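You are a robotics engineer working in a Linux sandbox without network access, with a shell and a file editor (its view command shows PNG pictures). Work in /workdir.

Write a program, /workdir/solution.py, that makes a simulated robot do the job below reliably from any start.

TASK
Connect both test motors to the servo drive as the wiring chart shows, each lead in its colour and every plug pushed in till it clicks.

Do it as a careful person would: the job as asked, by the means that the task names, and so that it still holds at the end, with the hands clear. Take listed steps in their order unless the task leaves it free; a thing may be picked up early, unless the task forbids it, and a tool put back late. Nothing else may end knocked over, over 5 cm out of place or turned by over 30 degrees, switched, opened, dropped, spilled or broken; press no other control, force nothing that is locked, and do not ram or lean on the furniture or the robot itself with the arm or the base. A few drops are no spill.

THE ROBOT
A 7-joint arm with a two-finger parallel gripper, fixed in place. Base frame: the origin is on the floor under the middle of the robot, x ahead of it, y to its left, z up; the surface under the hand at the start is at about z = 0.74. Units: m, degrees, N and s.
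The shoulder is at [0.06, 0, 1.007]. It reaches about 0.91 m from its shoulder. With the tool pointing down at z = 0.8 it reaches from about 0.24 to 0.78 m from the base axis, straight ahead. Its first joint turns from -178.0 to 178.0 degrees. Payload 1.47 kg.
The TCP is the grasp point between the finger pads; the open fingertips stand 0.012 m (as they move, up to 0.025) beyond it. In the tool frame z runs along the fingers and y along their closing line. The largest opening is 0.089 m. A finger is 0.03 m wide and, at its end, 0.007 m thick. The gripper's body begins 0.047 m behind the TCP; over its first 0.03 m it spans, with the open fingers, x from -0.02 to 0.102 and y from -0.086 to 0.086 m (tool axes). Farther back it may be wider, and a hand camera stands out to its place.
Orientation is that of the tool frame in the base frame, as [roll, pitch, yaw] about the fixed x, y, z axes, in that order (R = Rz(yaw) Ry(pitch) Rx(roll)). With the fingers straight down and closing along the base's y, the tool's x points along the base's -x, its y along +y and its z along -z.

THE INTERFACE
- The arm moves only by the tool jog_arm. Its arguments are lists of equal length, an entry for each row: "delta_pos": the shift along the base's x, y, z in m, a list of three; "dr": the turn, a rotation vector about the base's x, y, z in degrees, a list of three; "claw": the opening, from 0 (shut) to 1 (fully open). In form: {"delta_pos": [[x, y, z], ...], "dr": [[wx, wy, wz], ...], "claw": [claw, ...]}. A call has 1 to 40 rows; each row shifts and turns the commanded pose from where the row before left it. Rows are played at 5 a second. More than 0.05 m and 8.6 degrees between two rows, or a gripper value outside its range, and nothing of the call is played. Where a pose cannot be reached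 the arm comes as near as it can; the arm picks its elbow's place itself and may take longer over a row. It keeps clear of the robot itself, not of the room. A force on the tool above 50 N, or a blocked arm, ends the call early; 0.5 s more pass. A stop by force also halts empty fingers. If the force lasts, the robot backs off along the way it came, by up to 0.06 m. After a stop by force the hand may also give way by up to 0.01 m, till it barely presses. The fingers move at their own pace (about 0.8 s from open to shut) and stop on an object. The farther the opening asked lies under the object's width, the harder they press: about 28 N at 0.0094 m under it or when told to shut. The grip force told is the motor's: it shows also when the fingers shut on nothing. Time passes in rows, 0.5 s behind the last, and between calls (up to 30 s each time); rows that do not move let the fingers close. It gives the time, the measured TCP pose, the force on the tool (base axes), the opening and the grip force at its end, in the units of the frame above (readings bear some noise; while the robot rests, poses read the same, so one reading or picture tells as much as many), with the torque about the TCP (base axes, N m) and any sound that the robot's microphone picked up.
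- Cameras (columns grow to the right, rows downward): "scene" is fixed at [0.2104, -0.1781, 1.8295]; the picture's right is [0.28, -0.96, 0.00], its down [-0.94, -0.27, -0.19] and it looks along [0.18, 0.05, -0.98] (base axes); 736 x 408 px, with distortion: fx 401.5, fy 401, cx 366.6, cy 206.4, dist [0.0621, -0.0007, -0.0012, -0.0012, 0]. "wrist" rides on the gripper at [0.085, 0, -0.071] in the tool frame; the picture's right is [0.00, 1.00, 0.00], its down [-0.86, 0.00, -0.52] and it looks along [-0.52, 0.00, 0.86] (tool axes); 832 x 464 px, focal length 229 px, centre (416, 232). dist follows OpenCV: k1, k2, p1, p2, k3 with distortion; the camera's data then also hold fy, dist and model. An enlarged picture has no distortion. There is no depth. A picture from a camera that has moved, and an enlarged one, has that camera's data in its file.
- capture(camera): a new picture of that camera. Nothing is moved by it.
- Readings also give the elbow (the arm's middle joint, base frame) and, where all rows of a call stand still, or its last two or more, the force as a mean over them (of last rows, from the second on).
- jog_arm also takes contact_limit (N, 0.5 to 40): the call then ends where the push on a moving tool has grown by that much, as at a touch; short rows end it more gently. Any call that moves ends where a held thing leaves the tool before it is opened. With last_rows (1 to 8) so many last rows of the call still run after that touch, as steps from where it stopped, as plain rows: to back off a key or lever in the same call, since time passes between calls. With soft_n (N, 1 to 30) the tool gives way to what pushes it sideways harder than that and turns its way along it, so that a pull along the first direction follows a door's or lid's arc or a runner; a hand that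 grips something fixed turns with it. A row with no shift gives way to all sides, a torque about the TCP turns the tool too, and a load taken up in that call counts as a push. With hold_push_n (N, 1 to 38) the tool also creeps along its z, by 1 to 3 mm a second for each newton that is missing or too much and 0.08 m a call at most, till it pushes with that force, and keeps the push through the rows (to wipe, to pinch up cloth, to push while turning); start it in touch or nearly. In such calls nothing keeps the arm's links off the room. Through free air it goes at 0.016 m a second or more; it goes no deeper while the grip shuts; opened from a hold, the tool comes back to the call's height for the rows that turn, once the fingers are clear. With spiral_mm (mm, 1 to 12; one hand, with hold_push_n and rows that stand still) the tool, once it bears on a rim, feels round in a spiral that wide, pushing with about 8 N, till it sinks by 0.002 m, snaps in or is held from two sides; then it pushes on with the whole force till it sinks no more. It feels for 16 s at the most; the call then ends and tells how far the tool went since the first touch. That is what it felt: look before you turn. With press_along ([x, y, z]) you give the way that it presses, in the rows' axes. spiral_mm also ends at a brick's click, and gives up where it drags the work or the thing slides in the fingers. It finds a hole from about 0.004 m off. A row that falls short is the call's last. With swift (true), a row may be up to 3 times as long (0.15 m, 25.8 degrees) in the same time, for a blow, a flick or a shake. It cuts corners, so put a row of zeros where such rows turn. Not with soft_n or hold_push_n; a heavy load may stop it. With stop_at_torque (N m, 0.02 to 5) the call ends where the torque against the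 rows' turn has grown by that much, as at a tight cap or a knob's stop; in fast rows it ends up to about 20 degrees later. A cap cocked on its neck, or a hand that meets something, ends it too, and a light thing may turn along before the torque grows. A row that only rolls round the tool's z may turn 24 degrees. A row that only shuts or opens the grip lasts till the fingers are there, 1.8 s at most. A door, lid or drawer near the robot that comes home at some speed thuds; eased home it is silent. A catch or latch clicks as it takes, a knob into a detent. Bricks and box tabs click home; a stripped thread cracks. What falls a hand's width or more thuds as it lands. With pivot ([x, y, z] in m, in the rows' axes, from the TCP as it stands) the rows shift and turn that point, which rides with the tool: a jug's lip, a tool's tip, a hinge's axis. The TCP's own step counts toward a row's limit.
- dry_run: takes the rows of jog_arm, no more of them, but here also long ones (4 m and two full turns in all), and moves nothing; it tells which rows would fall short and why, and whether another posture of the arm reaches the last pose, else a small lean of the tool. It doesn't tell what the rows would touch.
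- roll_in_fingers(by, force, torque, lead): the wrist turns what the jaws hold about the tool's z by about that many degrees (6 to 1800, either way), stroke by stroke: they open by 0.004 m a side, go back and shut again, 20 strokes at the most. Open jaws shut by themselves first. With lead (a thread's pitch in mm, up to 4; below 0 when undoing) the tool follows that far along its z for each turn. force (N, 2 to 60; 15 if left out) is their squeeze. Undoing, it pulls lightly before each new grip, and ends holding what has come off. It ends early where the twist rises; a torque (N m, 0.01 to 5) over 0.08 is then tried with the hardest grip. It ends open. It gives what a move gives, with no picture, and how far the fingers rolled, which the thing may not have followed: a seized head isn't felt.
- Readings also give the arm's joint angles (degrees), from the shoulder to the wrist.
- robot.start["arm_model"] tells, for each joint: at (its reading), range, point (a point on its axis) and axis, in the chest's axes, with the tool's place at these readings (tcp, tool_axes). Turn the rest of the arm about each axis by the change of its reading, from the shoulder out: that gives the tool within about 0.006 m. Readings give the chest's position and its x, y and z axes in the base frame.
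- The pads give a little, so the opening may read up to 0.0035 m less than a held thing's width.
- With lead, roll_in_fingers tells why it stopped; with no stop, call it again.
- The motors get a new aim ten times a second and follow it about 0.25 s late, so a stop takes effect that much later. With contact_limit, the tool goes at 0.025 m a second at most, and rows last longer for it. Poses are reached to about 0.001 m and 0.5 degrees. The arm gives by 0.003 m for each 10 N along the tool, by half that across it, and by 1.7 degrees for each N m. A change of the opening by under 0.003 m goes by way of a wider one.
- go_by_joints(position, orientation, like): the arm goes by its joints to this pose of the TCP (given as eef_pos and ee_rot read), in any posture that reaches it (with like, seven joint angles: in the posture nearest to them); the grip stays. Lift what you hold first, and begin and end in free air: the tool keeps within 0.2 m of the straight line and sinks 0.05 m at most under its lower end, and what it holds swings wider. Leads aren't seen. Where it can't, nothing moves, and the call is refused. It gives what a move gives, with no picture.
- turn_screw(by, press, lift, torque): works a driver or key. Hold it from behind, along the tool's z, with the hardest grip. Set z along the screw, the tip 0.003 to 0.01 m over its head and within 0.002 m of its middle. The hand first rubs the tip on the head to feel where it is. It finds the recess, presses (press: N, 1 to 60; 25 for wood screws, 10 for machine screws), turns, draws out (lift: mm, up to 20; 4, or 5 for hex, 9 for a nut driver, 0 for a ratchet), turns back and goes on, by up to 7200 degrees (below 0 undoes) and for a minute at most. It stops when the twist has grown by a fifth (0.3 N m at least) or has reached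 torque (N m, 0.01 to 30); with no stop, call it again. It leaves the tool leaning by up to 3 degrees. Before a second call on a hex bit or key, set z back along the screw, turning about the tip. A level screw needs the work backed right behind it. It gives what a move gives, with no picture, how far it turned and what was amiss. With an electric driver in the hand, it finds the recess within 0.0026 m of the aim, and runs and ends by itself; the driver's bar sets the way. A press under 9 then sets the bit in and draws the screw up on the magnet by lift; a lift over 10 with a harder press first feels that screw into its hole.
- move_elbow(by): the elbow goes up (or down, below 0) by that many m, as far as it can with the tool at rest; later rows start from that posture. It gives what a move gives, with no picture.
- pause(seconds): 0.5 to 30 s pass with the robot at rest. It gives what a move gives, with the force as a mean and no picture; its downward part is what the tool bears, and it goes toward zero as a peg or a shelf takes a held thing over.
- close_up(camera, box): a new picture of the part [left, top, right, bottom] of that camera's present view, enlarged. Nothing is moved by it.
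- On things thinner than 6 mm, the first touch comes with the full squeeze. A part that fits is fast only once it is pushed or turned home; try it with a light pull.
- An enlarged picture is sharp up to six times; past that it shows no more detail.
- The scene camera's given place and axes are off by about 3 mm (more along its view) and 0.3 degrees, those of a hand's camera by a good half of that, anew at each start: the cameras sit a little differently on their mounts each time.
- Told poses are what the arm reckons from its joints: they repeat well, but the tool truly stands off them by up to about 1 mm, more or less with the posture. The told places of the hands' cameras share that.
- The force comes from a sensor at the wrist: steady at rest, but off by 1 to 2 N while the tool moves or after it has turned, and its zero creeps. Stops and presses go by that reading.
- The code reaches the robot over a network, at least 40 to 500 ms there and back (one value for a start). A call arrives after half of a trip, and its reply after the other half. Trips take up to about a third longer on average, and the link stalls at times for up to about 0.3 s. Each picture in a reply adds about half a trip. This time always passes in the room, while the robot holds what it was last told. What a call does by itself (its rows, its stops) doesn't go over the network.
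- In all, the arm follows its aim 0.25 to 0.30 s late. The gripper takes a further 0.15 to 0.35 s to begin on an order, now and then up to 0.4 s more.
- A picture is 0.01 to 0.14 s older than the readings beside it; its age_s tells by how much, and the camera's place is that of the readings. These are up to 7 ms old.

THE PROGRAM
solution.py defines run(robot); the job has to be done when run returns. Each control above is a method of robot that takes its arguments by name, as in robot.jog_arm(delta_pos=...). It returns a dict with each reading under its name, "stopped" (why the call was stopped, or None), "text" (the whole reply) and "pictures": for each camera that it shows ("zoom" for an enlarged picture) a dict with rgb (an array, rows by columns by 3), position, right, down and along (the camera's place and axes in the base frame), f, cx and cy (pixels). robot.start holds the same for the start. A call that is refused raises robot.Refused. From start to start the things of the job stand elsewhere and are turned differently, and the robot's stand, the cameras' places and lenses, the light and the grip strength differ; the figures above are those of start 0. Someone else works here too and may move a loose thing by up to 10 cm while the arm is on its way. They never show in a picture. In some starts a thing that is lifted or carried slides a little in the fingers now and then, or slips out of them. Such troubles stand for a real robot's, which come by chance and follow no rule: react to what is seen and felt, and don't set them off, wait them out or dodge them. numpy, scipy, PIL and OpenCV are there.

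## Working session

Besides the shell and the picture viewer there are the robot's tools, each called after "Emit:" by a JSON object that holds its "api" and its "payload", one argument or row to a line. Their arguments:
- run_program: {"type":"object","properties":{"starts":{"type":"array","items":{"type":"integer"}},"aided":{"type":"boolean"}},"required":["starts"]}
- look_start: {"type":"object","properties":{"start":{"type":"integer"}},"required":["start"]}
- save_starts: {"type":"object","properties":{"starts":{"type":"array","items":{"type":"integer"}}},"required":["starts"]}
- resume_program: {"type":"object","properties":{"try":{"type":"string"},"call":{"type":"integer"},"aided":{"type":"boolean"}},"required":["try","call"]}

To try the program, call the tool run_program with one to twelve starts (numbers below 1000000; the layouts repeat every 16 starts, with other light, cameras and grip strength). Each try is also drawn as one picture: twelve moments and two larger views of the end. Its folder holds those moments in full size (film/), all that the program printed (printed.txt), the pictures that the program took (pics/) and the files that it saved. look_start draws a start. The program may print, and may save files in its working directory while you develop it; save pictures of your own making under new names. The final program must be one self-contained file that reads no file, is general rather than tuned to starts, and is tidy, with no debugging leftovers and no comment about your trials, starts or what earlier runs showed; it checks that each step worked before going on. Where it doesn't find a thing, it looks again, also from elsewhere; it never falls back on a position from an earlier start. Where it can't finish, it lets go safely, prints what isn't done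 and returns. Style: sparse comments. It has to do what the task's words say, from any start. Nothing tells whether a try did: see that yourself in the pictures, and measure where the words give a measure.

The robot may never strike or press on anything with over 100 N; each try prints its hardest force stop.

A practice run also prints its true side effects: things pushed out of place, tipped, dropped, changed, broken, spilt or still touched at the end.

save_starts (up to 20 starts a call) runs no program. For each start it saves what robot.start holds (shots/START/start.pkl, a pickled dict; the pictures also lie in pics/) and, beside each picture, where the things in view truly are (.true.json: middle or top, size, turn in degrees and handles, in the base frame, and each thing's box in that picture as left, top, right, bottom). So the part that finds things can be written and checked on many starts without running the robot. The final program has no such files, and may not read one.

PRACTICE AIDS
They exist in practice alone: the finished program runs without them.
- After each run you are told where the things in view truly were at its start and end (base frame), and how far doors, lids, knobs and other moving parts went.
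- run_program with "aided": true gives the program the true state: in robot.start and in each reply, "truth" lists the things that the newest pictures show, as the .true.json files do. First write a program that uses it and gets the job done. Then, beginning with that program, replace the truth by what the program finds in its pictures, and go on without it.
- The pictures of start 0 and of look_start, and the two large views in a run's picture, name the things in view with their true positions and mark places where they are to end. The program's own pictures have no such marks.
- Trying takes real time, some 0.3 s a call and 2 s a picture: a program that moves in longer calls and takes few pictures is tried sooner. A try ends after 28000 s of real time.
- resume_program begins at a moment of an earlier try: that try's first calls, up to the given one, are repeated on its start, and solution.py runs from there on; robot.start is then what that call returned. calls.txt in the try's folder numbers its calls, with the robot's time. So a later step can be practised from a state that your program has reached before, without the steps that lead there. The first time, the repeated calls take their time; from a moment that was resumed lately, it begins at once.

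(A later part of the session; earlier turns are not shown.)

```bash
cd /workdir && cat src/30_rig.py src/40_plug.py
```

```text
# ---------------------------------------------------------------- the rig

def bearing_of_leads(views):
    """The direction from the shoulder in which the purple and orange things lie."""
    found = []
    for view in views:
        scores = colour_scores(cv2.GaussianBlur(view.rgb, (0, 0), 0.7), (0.09, -0.07))
        for name, weight in (("purple", 3), ("orange", 1)):
            pixels = np.argwhere((scores[name] > 0.6) & (view.grey > 60))[:, ::-1]
            offsets = (view.at_height(pixels, TABLE) - SHOULDER)[:, :2]
            offsets = offsets[np.linalg.norm(offsets, axis=1) < 0.85]
            found += [np.unique(np.round(offsets / 0.02), axis=0)] * weight
    cells = np.concatenate(found)
    return bearing(cells.mean(0)) if len(cells) > 60 else None


def find_front(view, guess):
    """The foot of the row of dark housings: how much of it shows, its middle and the heading into it."""
    grey = view.grey.copy()
    grey[265:] = np.nan
    best = (0.0, None, None)
    for heading in guess + np.arange(-45, 45.1, 0.5):
        ahead, left, _ = frame(heading).T
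        sheet = Sheet.spanning([*SHOULDER[:2], TABLE], ahead, left, (0.35, 0.8), (-0.75, 0.75), 0.003)
        flat = np.log(view.flatten(grey, sheet, np.nan) + 10)
        steps = np.lib.stride_tricks.sliding_window_view(flat, 26, axis=1)
        drop = np.minimum(steps[..., :2].mean(2) - steps[..., 3:5].mean(2),
                          steps[..., :2].mean(2) - steps[..., 5:].mean(2))
        edge = np.clip(np.nan_to_num(drop) / 0.6, 0, 1)
        column = int(edge.sum(0).argmax())
        solid = ndimage.binary_opening(ndimage.uniform_filter1d(edge[:, column], 9) > 0.35, np.ones(20))
        runs, count = ndimage.label(ndimage.binary_closing(solid, np.ones(30)))
        if not count:
            continue
        rows = np.flatnonzero(runs == np.bincount(runs)[1:].argmax() + 1)
        if edge[rows, column].sum() > best[0] and len(rows) * sheet.pitch > 0.4:
            best = (edge[rows, column].sum(), sheet.place([column + 2.2, rows.mean()]), heading)
            front_len = len(rows) * sheet.pitch  # DEV
    if best[1] is None:
        raise Trouble("the drive and the motors are not in view")
    log('front', *best, front_len)  # DEV
    return best


def read_chart(view):
    """The connections as (colour, terminal, terminal), with the twelve terminals counted from the left."""
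    behind = int(view.project([0.03, 0.0, TABLE + 0.07])[1])
    paper = view.rgb[max(behind, 0):]
    middle = paper[:, 300:532].reshape(-1, 3)
    neutral = np.median(chroma(middle[middle.min(1) > np.percentile(middle.min(1), 60)]), 0)
    scores = colour_scores(cv2.GaussianBlur(paper, (0, 0), 0.7), neutral + (0.04, -0.06))
    thickness = {name: ndimage.distance_transform_edt(s > 0.45).astype(np.float32) for name, s in scores.items()}
    radius = float(np.median([t.max() for t in thickness.values()]))
    dots = [(name, pixel) for name, t in thickness.items() for pixel, _ in peaks(t, 3 * radius + 1, 0.6 * radius + 0.5)]
    if not 12 <= len(dots) <= 60:
        raise Trouble("the chart's terminals are not in view")
    places = np.array([pixel for _, pixel in dots], float)
    rows = [np.flatnonzero(np.abs((places - a) @ unit([a[1] - b[1], b[0] - a[0]])) < 0.8 * radius)
            for a, b in itertools.combinations(places, 2) if np.linalg.norm(a - b) > 10 * radius]
    row = sorted(max(rows, key=len, default=[]), key=lambda i: -places[i, 0])
    wiring = []
    for name, score in scores.items():
        terminals = [k for k, i in enumerate(row) if dots[i][0] == name]
        if len(terminals) != 4:
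            raise Trouble(f"the chart's {name} terminals were not made out")
        line = cv2.dilate(score, np.ones((2, 2), np.uint8))[::2, ::2] > 0.35
        ways = routes(np.where(line, 0.02, 1.0), places[[row[k] for k in terminals]] / 2)
        for i, j in min(PAIRINGS, key=lambda pairing: sum(ways[pair][0] for pair in pairing)):
            if (terminals[i] in DRIVE) == (terminals[j] in DRIVE):
                raise Trouble(f"a {name} line of the chart was not followed from a motor to the drive")
            wiring.append((name, terminals[i], terminals[j]))
    return wiring


def find_rings(view, slope, depth):
    """The light rims of the sockets, where they fall on the upright plane x = slope * y + depth."""
    centre = [slope * view.position[1] + depth, view.position[1], TABLE + SOCKET_HEIGHT]
    sheet = Sheet.spanning(centre, unit([slope, 1.0, 0.0]), UP, (-0.16, 0.16), (-0.017, 0.017), 0.0002)
    flat = np.log(view.flatten(view.grey, sheet, 60.0) + 20)
    ridge = cv2.GaussianBlur(flat, (0, 0), 1.0) - cv2.GaussianBlur(flat, (0, 0), 4.0)
    y, x = np.mgrid[-32:33, -32:33] * sheet.pitch
    sector = (np.floor(np.arctan2(y, x) / np.pi * 6) % 12).astype(int)
    fits = []
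    for radius in RING_RADII:
        rim = np.exp(-0.5 * ((np.hypot(x, y) - radius) / 0.0002) ** 2).astype(np.float32)
        arcs = [cv2.filter2D(ridge, -1, rim * (sector == k) / rim[sector == k].sum()) for k in range(12)]
        fits.append(np.exp(np.mean(np.log(np.clip(arcs, 0.001, None)), 0)))
    fits = np.array(fits)
    fits[:, :28] = fits[:, -28:] = 0.0
    return [(sheet.place(pixel), fits[:, pixel[1], pixel[0]].argmax() == 1)
            for pixel, _ in peaks(fits.max(0), 0.03 / sheet.pitch, 0.07)]


@dataclass
class Socket:
    mouth: np.ndarray
    heading: float
    wide: bool

    def as_seen_in(self, view):
        """Moved to where this picture shows its rim: the arm's readings differ a little from posture to posture."""
        rims = [place for place, _ in find_rings(view, 0.0, self.mouth[0])]
        return next((replace(self, mouth=rim) for rim in rims if np.linalg.norm(rim - self.mouth) < 0.008), self)


def find_mouths(views, slope, depth):
    """The rims that show in two pictures or more, from the left, each as its place and whether it is a wide one."""
    sightings = [(place, wide, view.position) for view in views for place, wide in find_rings(view, slope, depth)]
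    sightings.sort(key=lambda sighting: -sighting[0][1])
    breaks = [0] + [i for i in range(1, len(sightings)) if sightings[i - 1][0][1] - sightings[i][0][1] > 0.012]
    found = []
    for start, end in zip(breaks, breaks[1:] + [len(sightings)]):
        groups = (itertools.combinations(sightings[start:end], size) for size in range(end - start, 1, -1))
        for group in itertools.chain.from_iterable(groups):
            mouth = meeting_point([eye for _, _, eye in group], [place - eye for place, _, eye in group])
            miss = max(np.linalg.norm(np.cross(mouth - eye, unit(place - eye))) for place, _, eye in group)
            if miss < 0.0015 and abs(mouth[2] - TABLE - SOCKET_HEIGHT) < 0.008:
                log('socket', mouth, len(group), miss)  # DEV
                found.append((mouth, np.mean([wide for _, wide, _ in group]) > 0.5))
                break
    return found


def map_sockets(views):
    """The twelve sockets from the left, from pictures taken along the rig."""
    found = max((find_mouths(views, 0.0, depth) for depth in (0.0, 0.012, -0.012)), key=len)
    if len(found) > 3:
        x, y, _ = np.transpose([mouth for mouth, _ in found])
        found = find_mouths(views, *np.polyfit(y, x, 1))
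    if len(found) != len(TERMINALS):
        raise Trouble(f"{len(found)} sockets were seen instead of {len(TERMINALS)}")
    sockets = []
    for housing in (range(0, 3), DRIVE, range(9, 12)):
        heading = bearing(found[housing[0]][0] - found[housing[-1]][0]) - 90.0
        sockets += [Socket(found[k][0], heading, found[k][1]) for k in housing]
    return sockets


# ---------------------------------------------------------------- plugs

CIRCLE = np.array([[0.0, np.cos(a), np.sin(a)] for a in np.linspace(0, 2 * np.pi, 32, endpoint=False)])


@dataclass(eq=False)
class Plug:
    colour: str
    centre: np.ndarray
    heading: float
    rise: float = 0.0
    terminal: int | None = None

    @classmethod
    def seated_in(cls, socket, colour, terminal=None):
        return cls(colour, socket.mouth - BODY_FRONT * frame(socket.heading)[:, 0], socket.heading, 0.0, terminal)

    @property
    def axes(self):
        return frame(self.heading, self.rise)

    @property
    def radius(self):
        return BODY_RADIUS[self.colour]

    def at(self, station):
        return self.centre + np.multiply.outer(station, self.axes[:, 0])

    def moved(self, turn, shift):
        axis = turn @ self.axes[:, 0]
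        return Plug(self.colour, turn @ self.centre + shift, bearing(axis), np.degrees(np.arcsin(axis[2])))

    def nudged(self, by):
        """Shifted forward and to the left, and turned."""
        return replace(self, centre=self.centre + frame(self.heading) @ [by[0], by[1], 0], heading=self.heading + by[2])

    def resembles(self, other):
        return self.colour == other.colour and np.linalg.norm(self.at(BOOT_END) - other.at(BOOT_END)) < 0.02

    def outline(self):
        """Points along its flanks and its axis."""
        body = self.at(np.linspace(BODY_REAR, BODY_FRONT, 8))
        flank = self.radius * self.axes[:, 1]
        return np.vstack([body + flank, body - flank, self.at(np.linspace(BOOT_END, PIN_TIP, 12))])

    def parts(self):
        """Its convex parts, each as what it looks like and the (station, radius) of its circles."""
        r, cable = self.radius + 0.0005, CABLE_RADIUS[self.colour]
        return (("colour", ((BOOT_END - 0.005, cable), (BOOT_END, cable))),
                ("black", ((BOOT_END, cable + 0.0007), (BODY_REAR, r - 0.003))),
                ("colour", ((BODY_REAR, r - 0.0018), (BODY_REAR + 0.002, r), (COLLAR, r))),
                ("metal", ((COLLAR, r), (BODY_FRONT - 0.001, r))),
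                ("metal", ((BODY_FRONT, 0.47 * r), (PIN_TIP, 0.47 * r))))


class Evidence:
    """How well a plug's pose explains the part of a picture around a first guess."""
    INK = {"colour": (255, 0, 0), "black": (0, 255, 0), "metal": (0, 0, 0)}

    def __init__(self, view, guess, gap):
        self.view, self.gap = view, gap
        box = view.project(np.vstack([guess.at(s) + 0.02 * CIRCLE @ guess.axes.T for s in (-0.045, 0.035)]))
        self.corner = np.clip(box.min(0), 0, [830, 462]).astype(int)
        end = np.maximum(box.max(0).astype(int), self.corner + 2)
        crop = np.s_[self.corner[1]:end[1], self.corner[0]:end[0]]
        tint = view.colours[guess.colour][crop]
        edge = np.maximum(0.55 * cv2.dilate(tint, np.ones((5, 5), np.uint8)), 0.22)
        own = np.clip(2.5 * (tint / edge - 1), -1, 1)
        hidden = np.max([s[crop] for name, s in view.colours.items() if name != guess.colour], 0) > 0.4
        black = np.minimum(1.4 * view.dark[crop] - 0.7, -own)
        self.weights = np.dstack([own, black, 0 * own]) * ~hidden[..., None] / np.float32(255)
        self.area = max(float(self.draw(guess).sum()) / 255, 50.0)

    def draw(self, plug):
        canvas = np.zeros(self.weights.shape, np.uint8)
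        axes = plug.axes
        eye = (self.view.position - plug.centre) @ axes[:, 0]
        for look, circles in sorted(plug.parts(), key=lambda part: -max(part[1][0][0] - eye, eye - part[1][-1][0])):
            points = np.vstack([radius * CIRCLE + [station, 0, 0] for station, radius in circles])
            points[:, 1] = points[:, 1].clip(-self.gap / 2, self.gap / 2)
            pixels = self.view.project(plug.centre + points @ axes.T) - self.corner
            outward = pixels - pixels.mean(0)
            pixels -= 0.6 * np.clip(outward / (0.3 * np.abs(outward).max(0)), -1, 1)  # OpenCV draws that much wider
            cv2.fillConvexPoly(canvas, cv2.convexHull(np.int32(pixels * 64)), self.INK[look], cv2.LINE_AA, 6)
        return canvas

    def score(self, plug):
        return float(np.vdot(self.weights, self.draw(plug).astype(np.float32))) / self.area


def fit_plug(views, pose_of, steps, starts, stiffness=0.0, gap=FULL_OPENING):
    """The plug pose_of(values) that fits the pictures best, and how well: near 1 if it is plainly there.

    stiffness holds the values back, and gap is how much of the plug's width shows between the fingers.
    """
    steps = np.asarray(steps, float)
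    evidence = [Evidence(view, pose_of(0 * steps), gap) for view in views]

    def misfit(x):
        plug = pose_of(x * steps)
        return np.sum(stiffness * np.abs(x)) - np.mean([e.score(plug) for e in evidence])

    x = min((np.asarray(start) / steps for start in starts), key=misfit)
    for size in (1.0, -0.4):
        simplex = np.vstack([x, x + size * np.eye(len(x))])
        x = optimize.minimize(misfit, x, method="Nelder-Mead",
                              options={"initial_simplex": simplex, "xatol": 0.02, "fatol": 2e-4, "maxfev": 300}).x
    return pose_of(x * steps), min(e.score(pose_of(x * steps)) for e in evidence)
```

```bash
cd /workdir && cat src/50_survey.py src/60_plan.py
```

```text
# ---------------------------------------------------------------- the leads on the bench

def lattice(*axes):
    return np.array(list(itertools.product(*axes)))


def length_of(path):
    return float(np.linalg.norm(np.diff(path, axis=0), axis=1).sum())


def resample(path, spacing):
    run = np.r_[0, np.cumsum(np.linalg.norm(np.diff(path, axis=0), axis=1))]
    stations = np.linspace(0, run[-1], max(round(run[-1] / spacing), 3) + 1)
    return np.column_stack([np.interp(stations, run, column) for column in path.T])


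def draped(path, ends):
    """Heights along a cable, which comes down from each seated plug to the bench."""
    run = np.arange(len(path)) * LINK
    lift = np.zeros(len(path))
    for plug, distance in zip(ends, (run, run[::-1])):
        if plug.terminal is not None:
            lift = np.maximum(lift, np.cos(np.minimum(distance / 0.15, 1) * np.pi / 2) ** 2)
    return TABLE + 0.003 + lift * (SOCKET_HEIGHT - 0.003)


def fit_cable(views, colour, place, heading):
    """The place and heading at which a cable passes near the given ones, on the bench or above it."""
    guesses = lattice(np.arange(-0.025, 0.0251, 0.001), np.arange(0.003, 0.06, 0.003), range(-36, 37, 4))
    aside, height, turn = guesses.T
    places = np.r_[place[:2], TABLE] + np.outer(aside, frame(heading)[:, 1]) + np.outer(height, UP)
    ways = np.c_[np.cos(np.radians(heading + turn)), np.sin(np.radians(heading + turn)), 0 * turn]
    stretches = places[:, None] + np.linspace(-0.015, 0.015, 9)[:, None] * ways[:, None]
    scores = []
    for view in views:
        ridge = cv2.GaussianBlur(view.colours[colour], (0, 0), 4) - cv2.GaussianBlur(view.colours[colour], (0, 0), 14)
        scores.append(sample(ridge, view.project(stretches)).mean(1))
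    best = np.argmax(np.mean(scores, 0) - 5 * np.abs(aside) - height)
    log('   cable', guesses[best], np.array(scores)[:, best])  # DEV
    if np.min(scores, 0)[best] < 0.12:
        raise Trouble("its cable is no longer where it was seen")
    return places[best], heading + turn[best]


def smooth_routes(cost, allowed, starts, headings):
    """Like routes, for ways that leave each start at its heading and bend no tighter than a cable does."""
    angles = np.arange(16) * np.pi / 8
    strides = np.round(3 * np.c_[np.cos(angles), np.sin(angles)]).astype(int)
    pixels = np.argwhere(allowed[3:-3, 3:-3])[:, ::-1] + 3
    index = np.full(cost.shape[::-1], -1)
    index[tuple(pixels.T)] = np.arange(len(pixels))
    edges = []
    for way, stride in enumerate(strides):
        ahead = index[tuple((pixels + stride).T)]
        here = np.flatnonzero(ahead >= 0)
        toll = np.hypot(*stride) * sample(cost, pixels[here, None] + np.outer((1 / 6, 1 / 2, 5 / 6), stride)).mean(1)
        edges += [(toll + 1.5 * abs(bend), 16 * here + (way + bend) % 16, 16 * ahead[here] + way)
                  for bend in (-1, 0, 1)]
    toll, first, second = map(np.concatenate, zip(*edges))
    graph = sparse.csr_matrix((toll, (first, second)), shape=(16 * len(pixels),) * 2)

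    def nodes(i, turn):
        nearest = np.argsort(np.linalg.norm(pixels - starts[i], axis=1))[:7]
        return (16 * nearest[:, None] + (round((headings[i] + turn) / 22.5) + np.arange(-1, 2)) % 16).ravel()

    found, arrivals = {}, [nodes(j, 180) for j in range(len(starts))]
    for i in range(len(starts) - 1):
        distance, before, _ = dijkstra(graph, indices=nodes(i, 0), return_predecessors=True, min_only=True)
        for j in range(i + 1, len(starts)):
            way = [arrivals[j][distance[arrivals[j]].argmin()]]
            while before[way[-1]] >= 0:
                way.append(before[way[-1]])
            inner = pixels[np.array(way[-2:0:-1], int) // 16]
            found[i, j] = (min(distance[way[0]], 2000.0), np.vstack([starts[i], inner, starts[j]]))
    return found


@dataclass(eq=False)
class Lead:
    ends: list
    path: np.ndarray
    goals: tuple = ()
    doubt: float = 0.0
    on_top: np.ndarray = ()  # the points of the path at which nothing was seen to lie on it

    @property
    def seated(self):
        return [plug for plug in self.ends if plug.terminal is not None]

    def path_from(self, end):
        return self.path[::-1] if end else self.path

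    def uncovered_at(self, places):
        return len(self.on_top) > 0 and cdist(places, self.on_top).min(1).max() < LINK / 2

    def joints(self, end):
        """The lead as a chain on the bench: each plug is one link, and the cable between them JOINTS - 1."""
        path = self.path_from(end)[:, :2]
        return np.vstack([self.ends[end].at(COLLAR)[:2], resample(path, length_of(path) / (JOINTS - 1)),
                          self.ends[1 - end].at(COLLAR)[:2]])

    def points(self):
        return np.vstack([self.path] + [plug.outline() for plug in self.ends])


class Survey:
    """The bench from above, out of pictures that were all taken from one place."""

    def __init__(self, views):
        self.eye = views[0].position
        self.views = views  # DEV
        self.sheet = Sheet.spanning([0, 0, TABLE + 0.007], *np.eye(3)[:2], (-0.48, 0.03), (-0.66, 0.66), 0.0015)
        self.colours = {name: np.max([v.flatten(v.colours[name], self.sheet) for v in views], 0) for name in HUES}
        self.dark = np.max([v.flatten(v.dark, self.sheet) for v in views], 0)

    def slid_to(self, places, z):
        """Places moved along their lines of sight to another height."""
        rays = np.asarray(places) - self.eye
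        return self.eye + rays * np.expand_dims((z - self.eye[2]) / rays[..., 2], -1)

    def pixel(self, places):
        return self.sheet.pixel(self.slid_to(places, self.sheet.corner[2]))

    def others(self, colour):
        return np.max([s for name, s in self.colours.items() if name != colour], 0)

    def shows(self, plug):
        return sample(self.colours[plug.colour], self.pixel(plug.at(np.linspace(-0.012, 0.004, 5)))).max() > 0.4

    def loose_plugs(self, colour, seated):
        """The likeliest plugs of a colour apart from the seated ones, best first, each with its score."""
        own = np.clip(self.colours[colour] / 0.7, 0, 1)
        other = cv2.dilate(np.clip((self.others(colour) - 0.15) / 0.4, 0, 1), np.ones((2, 2), np.uint8)) * (1 - own)
        thick = (cv2.GaussianBlur(own, (0, 0), 2.2) > 0.5 - 0.6 * cv2.GaussianBlur(other, (0, 0), 2.2).clip(0, 0.6))
        thick = thick.astype(np.uint8)
        for plug in seated:
            a, b = self.pixel(plug.at(np.array([BOOT_END, BODY_FRONT]))).round().astype(int).tolist()
            cv2.line(thick, a, b, 0, 13)
        centres = np.argwhere(thick)[:, ::-1]
        if not len(centres):
            return []
        r, body = BODY_RADIUS[colour], np.linspace(-0.013, 0.006, 6)
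        flesh, flanks = lattice(body, np.linspace(-1, 1, 5) * (r - 0.0015)), lattice(body, (-r - 0.004, r + 0.004))
        boot, nose = lattice((-0.025, -0.022, -0.019), (-0.001, 0.001)), lattice((0.013, 0.021, 0.025), (-0.002, 0.002))
        tail = lattice((-0.036, -0.032), (0.0,))
        best, headings = np.zeros((2, *own.shape), np.float32), np.zeros((2, *own.shape))
        for heading in range(-90, 270, 6):
            turn, back = frame(heading)[:2, :2] / self.sheet.pitch, int(heading >= 90)

            def share(image, points):
                pixels = centres[:, None] + points @ turn.T
                return sample(image, pixels).mean(1) / (1 - 0.7 * sample(other, pixels).mean(1))

            score = (share(own, flesh) - 0.7 * share(own, flanks) + 0.5 * share(self.dark, boot)
                     - 0.25 * share(own, boot) - 0.5 * share(own, nose) + 0.2 * share(own, tail))
            better = score > best[back, centres[:, 1], centres[:, 0]]
            best[back, centres[better, 1], centres[better, 0]] = score[better]
            headings[back, centres[better, 1], centres[better, 0]] = wrap(heading)
        plugs = []
        for back in (0, 1):
            for pixel, score in itertools.islice(peaks(best[back], 0.012 / self.sheet.pitch, 0.35), 12):
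                centre = np.r_[self.sheet.place(pixel)[:2], TABLE + r]
                plugs.append((Plug(colour, centre, headings[back, pixel[1], pixel[0]]), score))
        return sorted(plugs, key=lambda found: -found[1])[:18]

    def trace(self, colour, seated, connections, phantoms):
        """The leads of a colour, one for each connection: the plugs that cables of the right length join.

        phantoms are plugs that a closer look did not bear out.
        """
        found = [(plug, 1.5) for plug in seated]
        if len(seated) < 2 * len(connections):
            found += [(plug, score - 0.4 * sum(map(plug.resembles, phantoms)))
                      for plug, score in self.loose_plugs(colour, seated)]
        if len(found) < 2 * len(connections):
            return ()
        plugs, scores = zip(*found)
        own, other = (cv2.dilate(tint, np.ones((2, 2), np.uint8))[::2, ::2]
                      for tint in (self.colours[colour], self.others(colour)))
        cost = np.where(own > 0.4, 2.0 - own, np.where((other > 0.4) | (self.dark[::2, ::2] > 0.7), 8.0, 24.0))
        allowed = (ndimage.distance_transform_edt(own <= 0.4) < 8) | (other > 0.15)
        ways = smooth_routes(cost.astype(np.float32), allowed, self.pixel([plug.at(BOOT_END) for plug in plugs]) / 2,
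                             [plug.heading + 180 for plug in plugs])
        uncovered = self.colours[colour] - self.others(colour)

        def lead_for(pair, connection):
            ends = [plugs[i] for i in pair]
            path = resample(self.sheet.place(2.0 * ways[pair][1]), LINK)
            path[1:-1] = ndimage.gaussian_filter1d(path, 1.0, axis=0, mode="nearest")[1:-1]
            unseen = max(ways[pair][0] * self.sheet.pitch - 0.9 * length_of(path), 0.0)
            path = resample(self.slid_to(path, draped(path, ends)), LINK)
            goals = connection if ends[0].centre[1] > ends[1].centre[1] else connection[::-1]
            if any(plug.terminal not in (None, goal) for plug, goal in zip(ends, goals)):
                goals = goals[::-1]
            misfit = np.interp(abs(length_of(path) - CABLE_LENGTH), (0.015, 0.07, 0.37), (0.0, 0.22, 0.9))
            doubt = np.interp(unseen + misfit, (0, 0.5, 3.5), (0, 0.5, 1.5)) + 0.7 * sum(1.5 - scores[i] for i in pair)
            return Lead(ends, path, goals, doubt, path[sample(uncovered, self.pixel(path)) > -0.1])

        def apart(ends):
            return pdist([plug.at(-0.003) for plug in ends]).min() > 0.011

        options = []
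        for connection in connections:
            wanted = {plug.terminal for plug in seated} & set(connection)
            pairs = [pair for pair in ways if {plugs[i].terminal for i in pair} - {None} == wanted]
            options.append(sorted((lead_for(pair, connection) for pair in pairs), key=lambda lead: lead.doubt)[:50])

        def misgiving(leads):
            far = sum(plug.centre[1] * np.sign(sum(lead.goals) - 11) for lead in leads for plug in lead.ends)
            return sum(lead.doubt for lead in leads) + 0.05 * far

        return next((leads for leads in sorted(itertools.product(*options), key=misgiving)
                     if apart([plug for lead in leads for plug in lead.ends])), ())


# ---------------------------------------------------------------- planning

def room_for_fingers(centre, heading, opening, points):
    """How far the points lie outside the patch that the two fingers cover; below 0 if one is inside."""
    if not len(points):
        return 1.0
    local = np.abs((points[:, :2] - centre[:2]) @ frame(heading)[:2, :2])
    return float((local - [0.015, opening / 2 + 0.007]).max(1).min())


def opening_for(plug, skew=0.0):
    return 2 * plug.radius + 0.008 + 0.0007 * abs(skew)


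def room_at_plug(plug, points, skew=0.0):
    return max(room_for_fingers(plug.at(station), plug.heading + skew, opening_for(plug, skew) - 0.001, points)
               for station in GRIP_STATIONS)


def crossing(plug, points, first, last):
    """The lowest station between these two at which something lies across the plug, or None."""
    along, aside, _ = ((points - plug.centre) @ frame(plug.heading)).T
    near = (along > first) & (along < last) & (np.abs(aside) < plug.radius + 0.003)
    return along[near].min() if min(np.sum(aside[near] > 0), np.sum(aside[near] < 0)) > 3 else None


def hand_is_clear(position, hand, opening, seated):
    """Whether the hand in this pose keeps off the housings and the seated plugs."""
    slices = ((-FINGERTIP, 0.015, 0.007), (-0.005, 0.015, 0.013), (0.015, 0.015, 0.022),
              (0.03, 0.018, 0.034), (0.047, 0.02, 0.05), (0.077, 0.04, 0.06))
    corners = [(a * depth, b * (opening / 2 + width), z)
               for z, depth, width in slices for a in (-1, 1) for b in (-1, 1)]
    points = position + np.array(corners + [(-0.104, b * 0.025, 0.057) for b in (-1, 1)]) @ hand.T
    tops = TABLE + np.select([points[:, 0] < 0.004, points[:, 0] < 0.035], [0.079, 0.094], 0.11)
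    if np.any((points[:, 0] > -0.0015) & (np.abs(points[:, 1]) < 0.39) & (points[:, 2] < tops)):
        return False
    for plug in seated:
        x, y, z = ((plug.outline() + plug.radius * UP - position) @ hand).T
        width = np.interp(z, [s[0] for s in slices], [s[2] for s in slices])
        if np.any((z > -FINGERTIP) & (np.abs(x) < 0.018) & (np.abs(y) < opening / 2 + width)):
            return False
    return True


def hemmed_in(plug, seated):
    return not hand_is_clear(plug.at(GRIP_STATIONS[-1]) + 0.02 * UP, plug.axes, 0.026, seated)


def play(place, heading, shoulder, side):
    """Degrees that the last joint has to spare in this pose, with the wrist wound for this side."""
    way = (place - shoulder)[:2]
    return side * (bearing(way) - heading) + np.interp(np.linalg.norm(way), (0.45, 0.6, 0.72), (42, 28, 0))


def skew_for(plug, socket, foreign, shoulder):
    """How far askew the fingers close on a plug, and so turn it, if only thus the wrist lasts as far as the socket."""
    side = np.sign(bearing(socket.mouth - shoulder))
    lack = 10 - play(plug.centre, plug.heading, shoulder, side)
    needed = 0 < lack < 32 and play(socket.mouth, socket.heading, shoulder, -side) < 5
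    return -side * lack if needed and room_at_plug(plug, foreign, -side * lack) > 0.001 else 0.0


def lean_needed(position, shoulder):
    """Degrees by which the fingers must swing outward for the arm to reach this place."""
    height = position[2] + 0.15 - shoulder[2]
    span = 0.076 + np.sqrt(max((REACH - 0.076) ** 2 - height ** 2, 0.0))
    return max(0.0, np.degrees((np.linalg.norm((position - shoulder)[:2]) - span) / 0.15))


def leaning_hand(position, heading, shoulder, pitch=None):
    """The hand frame for this heading, pitched (unless that is given) and rolled as the arm's reach asks."""
    lean, outward = lean_needed(position, shoulder), np.radians(bearing(position - shoulder) - heading)
    if pitch is None:
        pitch = lean * np.cos(outward)
    roll = np.clip(max(lean - pitch * np.cos(outward), 0.0) / (np.sin(outward) or 1.0), -12, 12) if lean else 0.0
    return frame(heading) @ Rotation.from_euler("x", roll, degrees=True).as_matrix() @ frame(0, pitch)


def pitch_of(hand):
    return float(np.degrees(np.arcsin(hand[2, 0])))


def drawn_in(place, shoulder, radius):
    """The place, moved back from the rig till it is within this radius of the shoulder."""
    x = shoulder[0] + np.sqrt(max(radius ** 2 - (place[1] - shoulder[1]) ** 2, 0.09))
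    return np.array([min(place[0], x), place[1], place[2]])


def dragged(lead, end, joint, place, plug=None):
    """How a lead comes to lie when one of its joints is taken to a place, and by how much each link turns.

    Its shape is the one that takes the least bending and sliding. With plug, that end is held in this pose.
    """
    before, ends = lead.joints(end), [plug or lead.ends[end], lead.ends[1 - end]]
    steps = np.diff(before, axis=0)
    lengths, angles = np.linalg.norm(steps, axis=1), np.unwrap(np.arctan2(steps[:, 1], steps[:, 0]))
    stiffness, friction, guess = STIFFNESS[ends[0].colour], np.r_[1.0, np.full(JOINTS, 0.085), 1.0], angles
    if plug is not None:
        before[0], friction[:7] = plug.at(COLLAR)[:2], (100, 0, 0, 0, 0, 0, 0)
        fading = np.clip(1 - np.arange(len(steps)) / 8, 0, 1)
        guess = angles + fading * np.radians(plug.heading - lead.ends[end].heading)
    if ends[1].terminal is not None:
        friction[-6:] = 0, 0, 0, 0, 100, 100

    def shape(a):
        points = np.cumsum(np.r_[[[0, 0]], lengths[:, None] * np.c_[np.cos(a), np.sin(a)]], 0)
        return points - points[joint] + place[:2]

    def work(a):
        points, bends = shape(a), np.diff(a - angles)
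        slides = np.hypot(np.linalg.norm(points - before, axis=1), 0.003)
        forces = (points - before) * (friction / slides)[:, None]
        forces[joint] -= forces.sum(0)
        (dx, dy), (fx, fy) = np.diff(points, axis=0).T, np.cumsum(forces, 0)[:-1].T
        return (stiffness * bends @ bends / 2 + friction @ slides,
                dy * fx - dx * fy - stiffness * np.diff(np.r_[0, bends, 0]))

    best = optimize.minimize(work, guess, jac=True, method="BFGS", options={"gtol": 3e-4}).x
    points = shape(best)
    for i, (collar, boot) in enumerate((points[:2], points[:-3:-1])):
        if ends[i].terminal is None:
            centre = np.r_[boot - BOOT_END * unit(collar - boot), TABLE + ends[i].radius]
            ends[i] = Plug(ends[i].colour, centre, bearing(collar - boot))
    path = resample(points[1:-1], LINK)
    path, order = np.c_[path, draped(path, ends)], -1 if end else 1
    return Lead(ends[::order], path[::order], lead.goals), np.degrees(best - angles)


def carried(lead, end, plug):
    """How a lead comes to lie when this end is taken to the pose of plug."""
    return dragged(lead, end, 1, plug.at(BOOT_END), plug)[0]


def awkwardness(plug, shoulder):
    """How far a loose plug lies outside the part of the bench where it is safe and easy to take."""
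    x, y, _ = plug.centre
    reach = np.linalg.norm((plug.centre - shoulder)[:2])
    outside = max(-0.26 - x, x + 0.055, abs(y) - 0.44, 0.28 - reach, reach - 0.7, 0.0)
    return outside + 0.0002 * max(abs(plug.heading) - 50, 0)


def risk(plug, points, seated, doubt):
    """The chance that these things leave no room for gripping a plug whose place is known to within doubt."""
    if seated and hemmed_in(plug, seated):
        return 1.4
    return 0.5 - 0.5 * np.tanh((room_at_plug(plug, points) - 0.003) / doubt)


def entanglement(lead, end, moved, other):
    """How much this move of a lead would drag another one that lies across it."""
    path, after = lead.path_from(end), moved.path_from(end)
    crossings, count = ndimage.label(cdist(path[:, :2], other.points()[:, :2]).min(1) < 0.006)
    total = 0.0
    for label in range(1, count + 1):
        at = np.flatnonzero(crossings == label)
        if len(other.on_top) and lead.uncovered_at(path[at]):
            continue
        total += np.linalg.norm(path[at[0], :2] - after[at[0] * len(after) // len(path), :2])
    return total * (0.7 if len(other.seated) == 2 else 2.5)


def choose_plug(leads, sockets, shoulder, side, attempts):
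    """The (lead, end) to plug in next: the first of the order in which the leads hinder each other least."""
    stages = []
    for lead in leads:
        homes = [Plug.seated_in(sockets[goal], plug.colour, goal) for plug, goal in zip(lead.ends, lead.goals)]
        now = sum(1 << end for end in (0, 1) if lead.ends[end].terminal is not None)
        stages.append({now: lead})
        for state, end in ((0, 0), (0, 1), (1, 1), (2, 0)):
            if state in stages[-1]:
                stages[-1][state | 1 << end] = carried(stages[-1][state], end, homes[end])

    @cache
    def hindrance(i, state, end, j, other_state):
        lead, other = stages[i][state], stages[j][other_state]
        plug = lead.ends[end]
        doubt = np.sqrt(0.004 ** 2 + 0.012 ** 2 * ((lead is not leads[i]) + (other is not leads[j])))
        # A plug is the harder to draw free the nearer it lies to the rig, above all if its other end is fixed.
        harm = np.interp(plug.centre[0], (-0.15, -0.06), (0.5, 1.0 + 0.5 * len(lead.seated)))
        if i == j:
            return harm * risk(plug, lead.path_from(end)[20:], lead.seated, doubt) + 15 * awkwardness(plug, shoulder)
        chance = risk(plug, other.points(), other.seated, doubt)
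        # A cable that crosses just behind a plug closes up on it if its lead moves, or carries it off from below.
        neck = leads[i].path_from(end)[:8]
        neck = neck[cdist(neck, leads[j].path).min(1) < 0.006]
        if len(neck) and (lead is not leads[i] if other is leads[j] else leads[i].uncovered_at(neck)):
            chance = max(chance, 0.9)
        drag = entanglement(lead, end, stages[i][state | 1 << end], other)
        return harm * chance + drag + 0.05 * (len(other.seated) == 1)

    @cache
    def options(states):
        """For each plug that may be next, its cost and the least cost of all the rest."""
        found = {}
        for (i, state), end in itertools.product(enumerate(states), (0, 1)):
            if not state >> end & 1:
                rest = options(states[:i] + (state | 1 << end,) + states[i + 1:])
                found[i, end] = (sum(hindrance(i, state, end, j, other) for j, other in enumerate(states)),
                                 min(map(sum, rest.values()), default=0.0))
        return found

    def total(option):
        (i, end), (cost, rest) = option
        far_side = np.sign(5.5 - np.mean(leads[i].goals)) != side
        return 1.1 * cost + rest + 0.1 * far_side + 0.3 * max(len(attempts[leads[i].goals[end]]) - 1, 0)

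    first = options(tuple(min(stage) for stage in stages))
    log('   plan', {TERMINALS[leads[o[0][0]].goals[o[0][1]]]: (round(float(o[1][0]), 2), round(float(total(o)), 2)) for o in first.items()})  # DEV
    dev_pull['dp'] = (options, hindrance, stages)  # DEV
    (i, end), _ = min(first.items(), key=total)
    return leads[i], end


def in_the_way(lead, end, leads):
    """Points of all that lies on the bench, apart from this plug and its cable."""
    return np.vstack([other.points() for other in leads if other is not lead] + [lead.ends[1 - end].outline()])


def openness(lead, end, foreign, seated, shoulder):
    """How well a plug lies for being taken, up to 0.02."""
    plug = lead.ends[end]
    room = room_at_plug(plug, np.vstack([foreign, lead.path_from(end)[20:]]))
    return (min(room, 0.02) - 0.5 * awkwardness(plug, shoulder) - 0.2 * max(plug.centre[0] + 0.1, 0.0)
            - 0.02 * (plug.centre[0] > -0.1 and hemmed_in(plug, seated)))


def strain(turns):
    """What is lost in openness when a cable springs back from these turns of its links."""
    return 5e-6 * np.sum(np.diff(turns) ** 2)


def plan_pull(lead, end, leads, shoulder, tried):
    """For a plug that can't be gripped: where to pinch its cable, the cable's heading there, the shift and the turn."""
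    joints, foreign = np.c_[lead.joints(end), np.full(JOINTS + 2, TABLE + FINGERTIP)], in_the_way(lead, end, leads)
    seated = [plug for other in leads for plug in other.seated]
    link = np.linalg.norm(joints[2] - joints[1])

    def within_reach(place, heading):
        return (not lean_needed(place, shoulder) and np.linalg.norm((place - shoulder)[:2]) > 0.22
                and hand_is_clear(place, frame(heading), PINCH_OPENING, seated))

    def beyond(shape, k):
        """All that the fingers must keep off while they hold joint k."""
        return np.vstack([foreign, shape.path_from(end)[round((k - 1) * link / LINK) + 14:]])

    holds = []
    for k in range(2, JOINTS - 4):
        heading = facing_rig(bearing(joints[k - 1] - joints[k + 1]))
        room = room_for_fingers(joints[k], heading, PINCH_OPENING, beyond(lead, k)) - 0.003
        repeats = sum(np.linalg.norm((joints[k] - place)[:2]) < 0.025 for place in tried)
        if within_reach(joints[k], heading):
            holds.append((1.5 * min(room, 0.005) + 2.0 * min(room, 0.0) - 0.05 * k * link - 0.01 * repeats, k, heading))
    pulls = []
    for hold, k, heading in sorted(holds)[-4:]:
        for length, way in itertools.product(np.arange(0.025, 0.15, 0.02), range(0, 360, 20)):
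            shift = length * frame(way)[:, 0]
            goal = joints[k] + shift
            slack = (JOINTS - k) * link - 0.03 - np.linalg.norm(goal - joints[-2])
            if (lead.seated and slack < 0) or not -0.31 < goal[0] < -0.06 or abs(goal[1]) > 0.46:
                continue
            after, turns = dragged(lead, end, k, goal)
            turn = np.clip(heading + turns[k - 1:k + 1].mean(), -110, 110) - heading
            others = beyond(after, k)
            swept = min(room_for_fingers(joints[k] + t * shift, heading + t * turn, 0.005, others)
                        for t in np.linspace(0.125, 1, 8))
            shoved = max((after.ends[end].centre - lead.ends[end].centre) @ lead.ends[end].axes[:, 0], 0.0)
            worth = (hold + openness(after, end, foreign, seated, shoulder) + 2.0 * min(swept, 0.003)
                     - 0.05 * length - 0.4 * shoved - strain(turns))
            if within_reach(goal, heading + turn):
                pulls.append((worth, np.r_[joints[k, :2], TABLE + 0.003], heading, shift, turn))
                dev_pull[worth] = (after, k, hold, swept, np.sum(np.diff(turns) ** 2))  # DEV
    if not pulls:
        raise Trouble("its cable offers no free hold")
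    log('   pull', *max(pulls, key=lambda pull: pull[0]), *dev_pull[max(p[0] for p in pulls)][1:])  # DEV
    dev_pull['best'] = dev_pull[max(p[0] for p in pulls)][0]  # DEV
    return max(pulls, key=lambda pull: pull[0])[1:]


dev_pull = {}  # DEV
def plan_rest(lead, end, leads, near, shoulder, side):
    """Poses in which a held plug would stay lying on the bench, the best for taking it up again first."""
    foreign, seated = in_the_way(lead, end, leads), [plug for other in leads for plug in other.seated]
    partner, rests = lead.ends[1 - end].at(BOOT_END)[:2], []
    for place in lattice(np.arange(-0.22, -0.05, 0.015), near[1] + np.arange(-0.15, 0.151, 0.015)):
        if 0.05 < np.linalg.norm(place - partner) < 0.3:
            after, turns = dragged(lead, end, 0, place)
            plug = after.ends[end]
            if play(plug.centre, plug.heading, shoulder, side) > 3:
                detour = length_of(np.array([near, plug.centre, lead.ends[end].centre])[:, :2])
                rests.append((min(openness(after, end, foreign, seated, shoulder), 0.01) - strain(turns)
                              - 0.001 * max(abs(plug.heading) - 30, 0) - 0.08 * detour, plug))
    return [plug for _, plug in sorted(rests, key=lambda rest: -rest[0])]
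```

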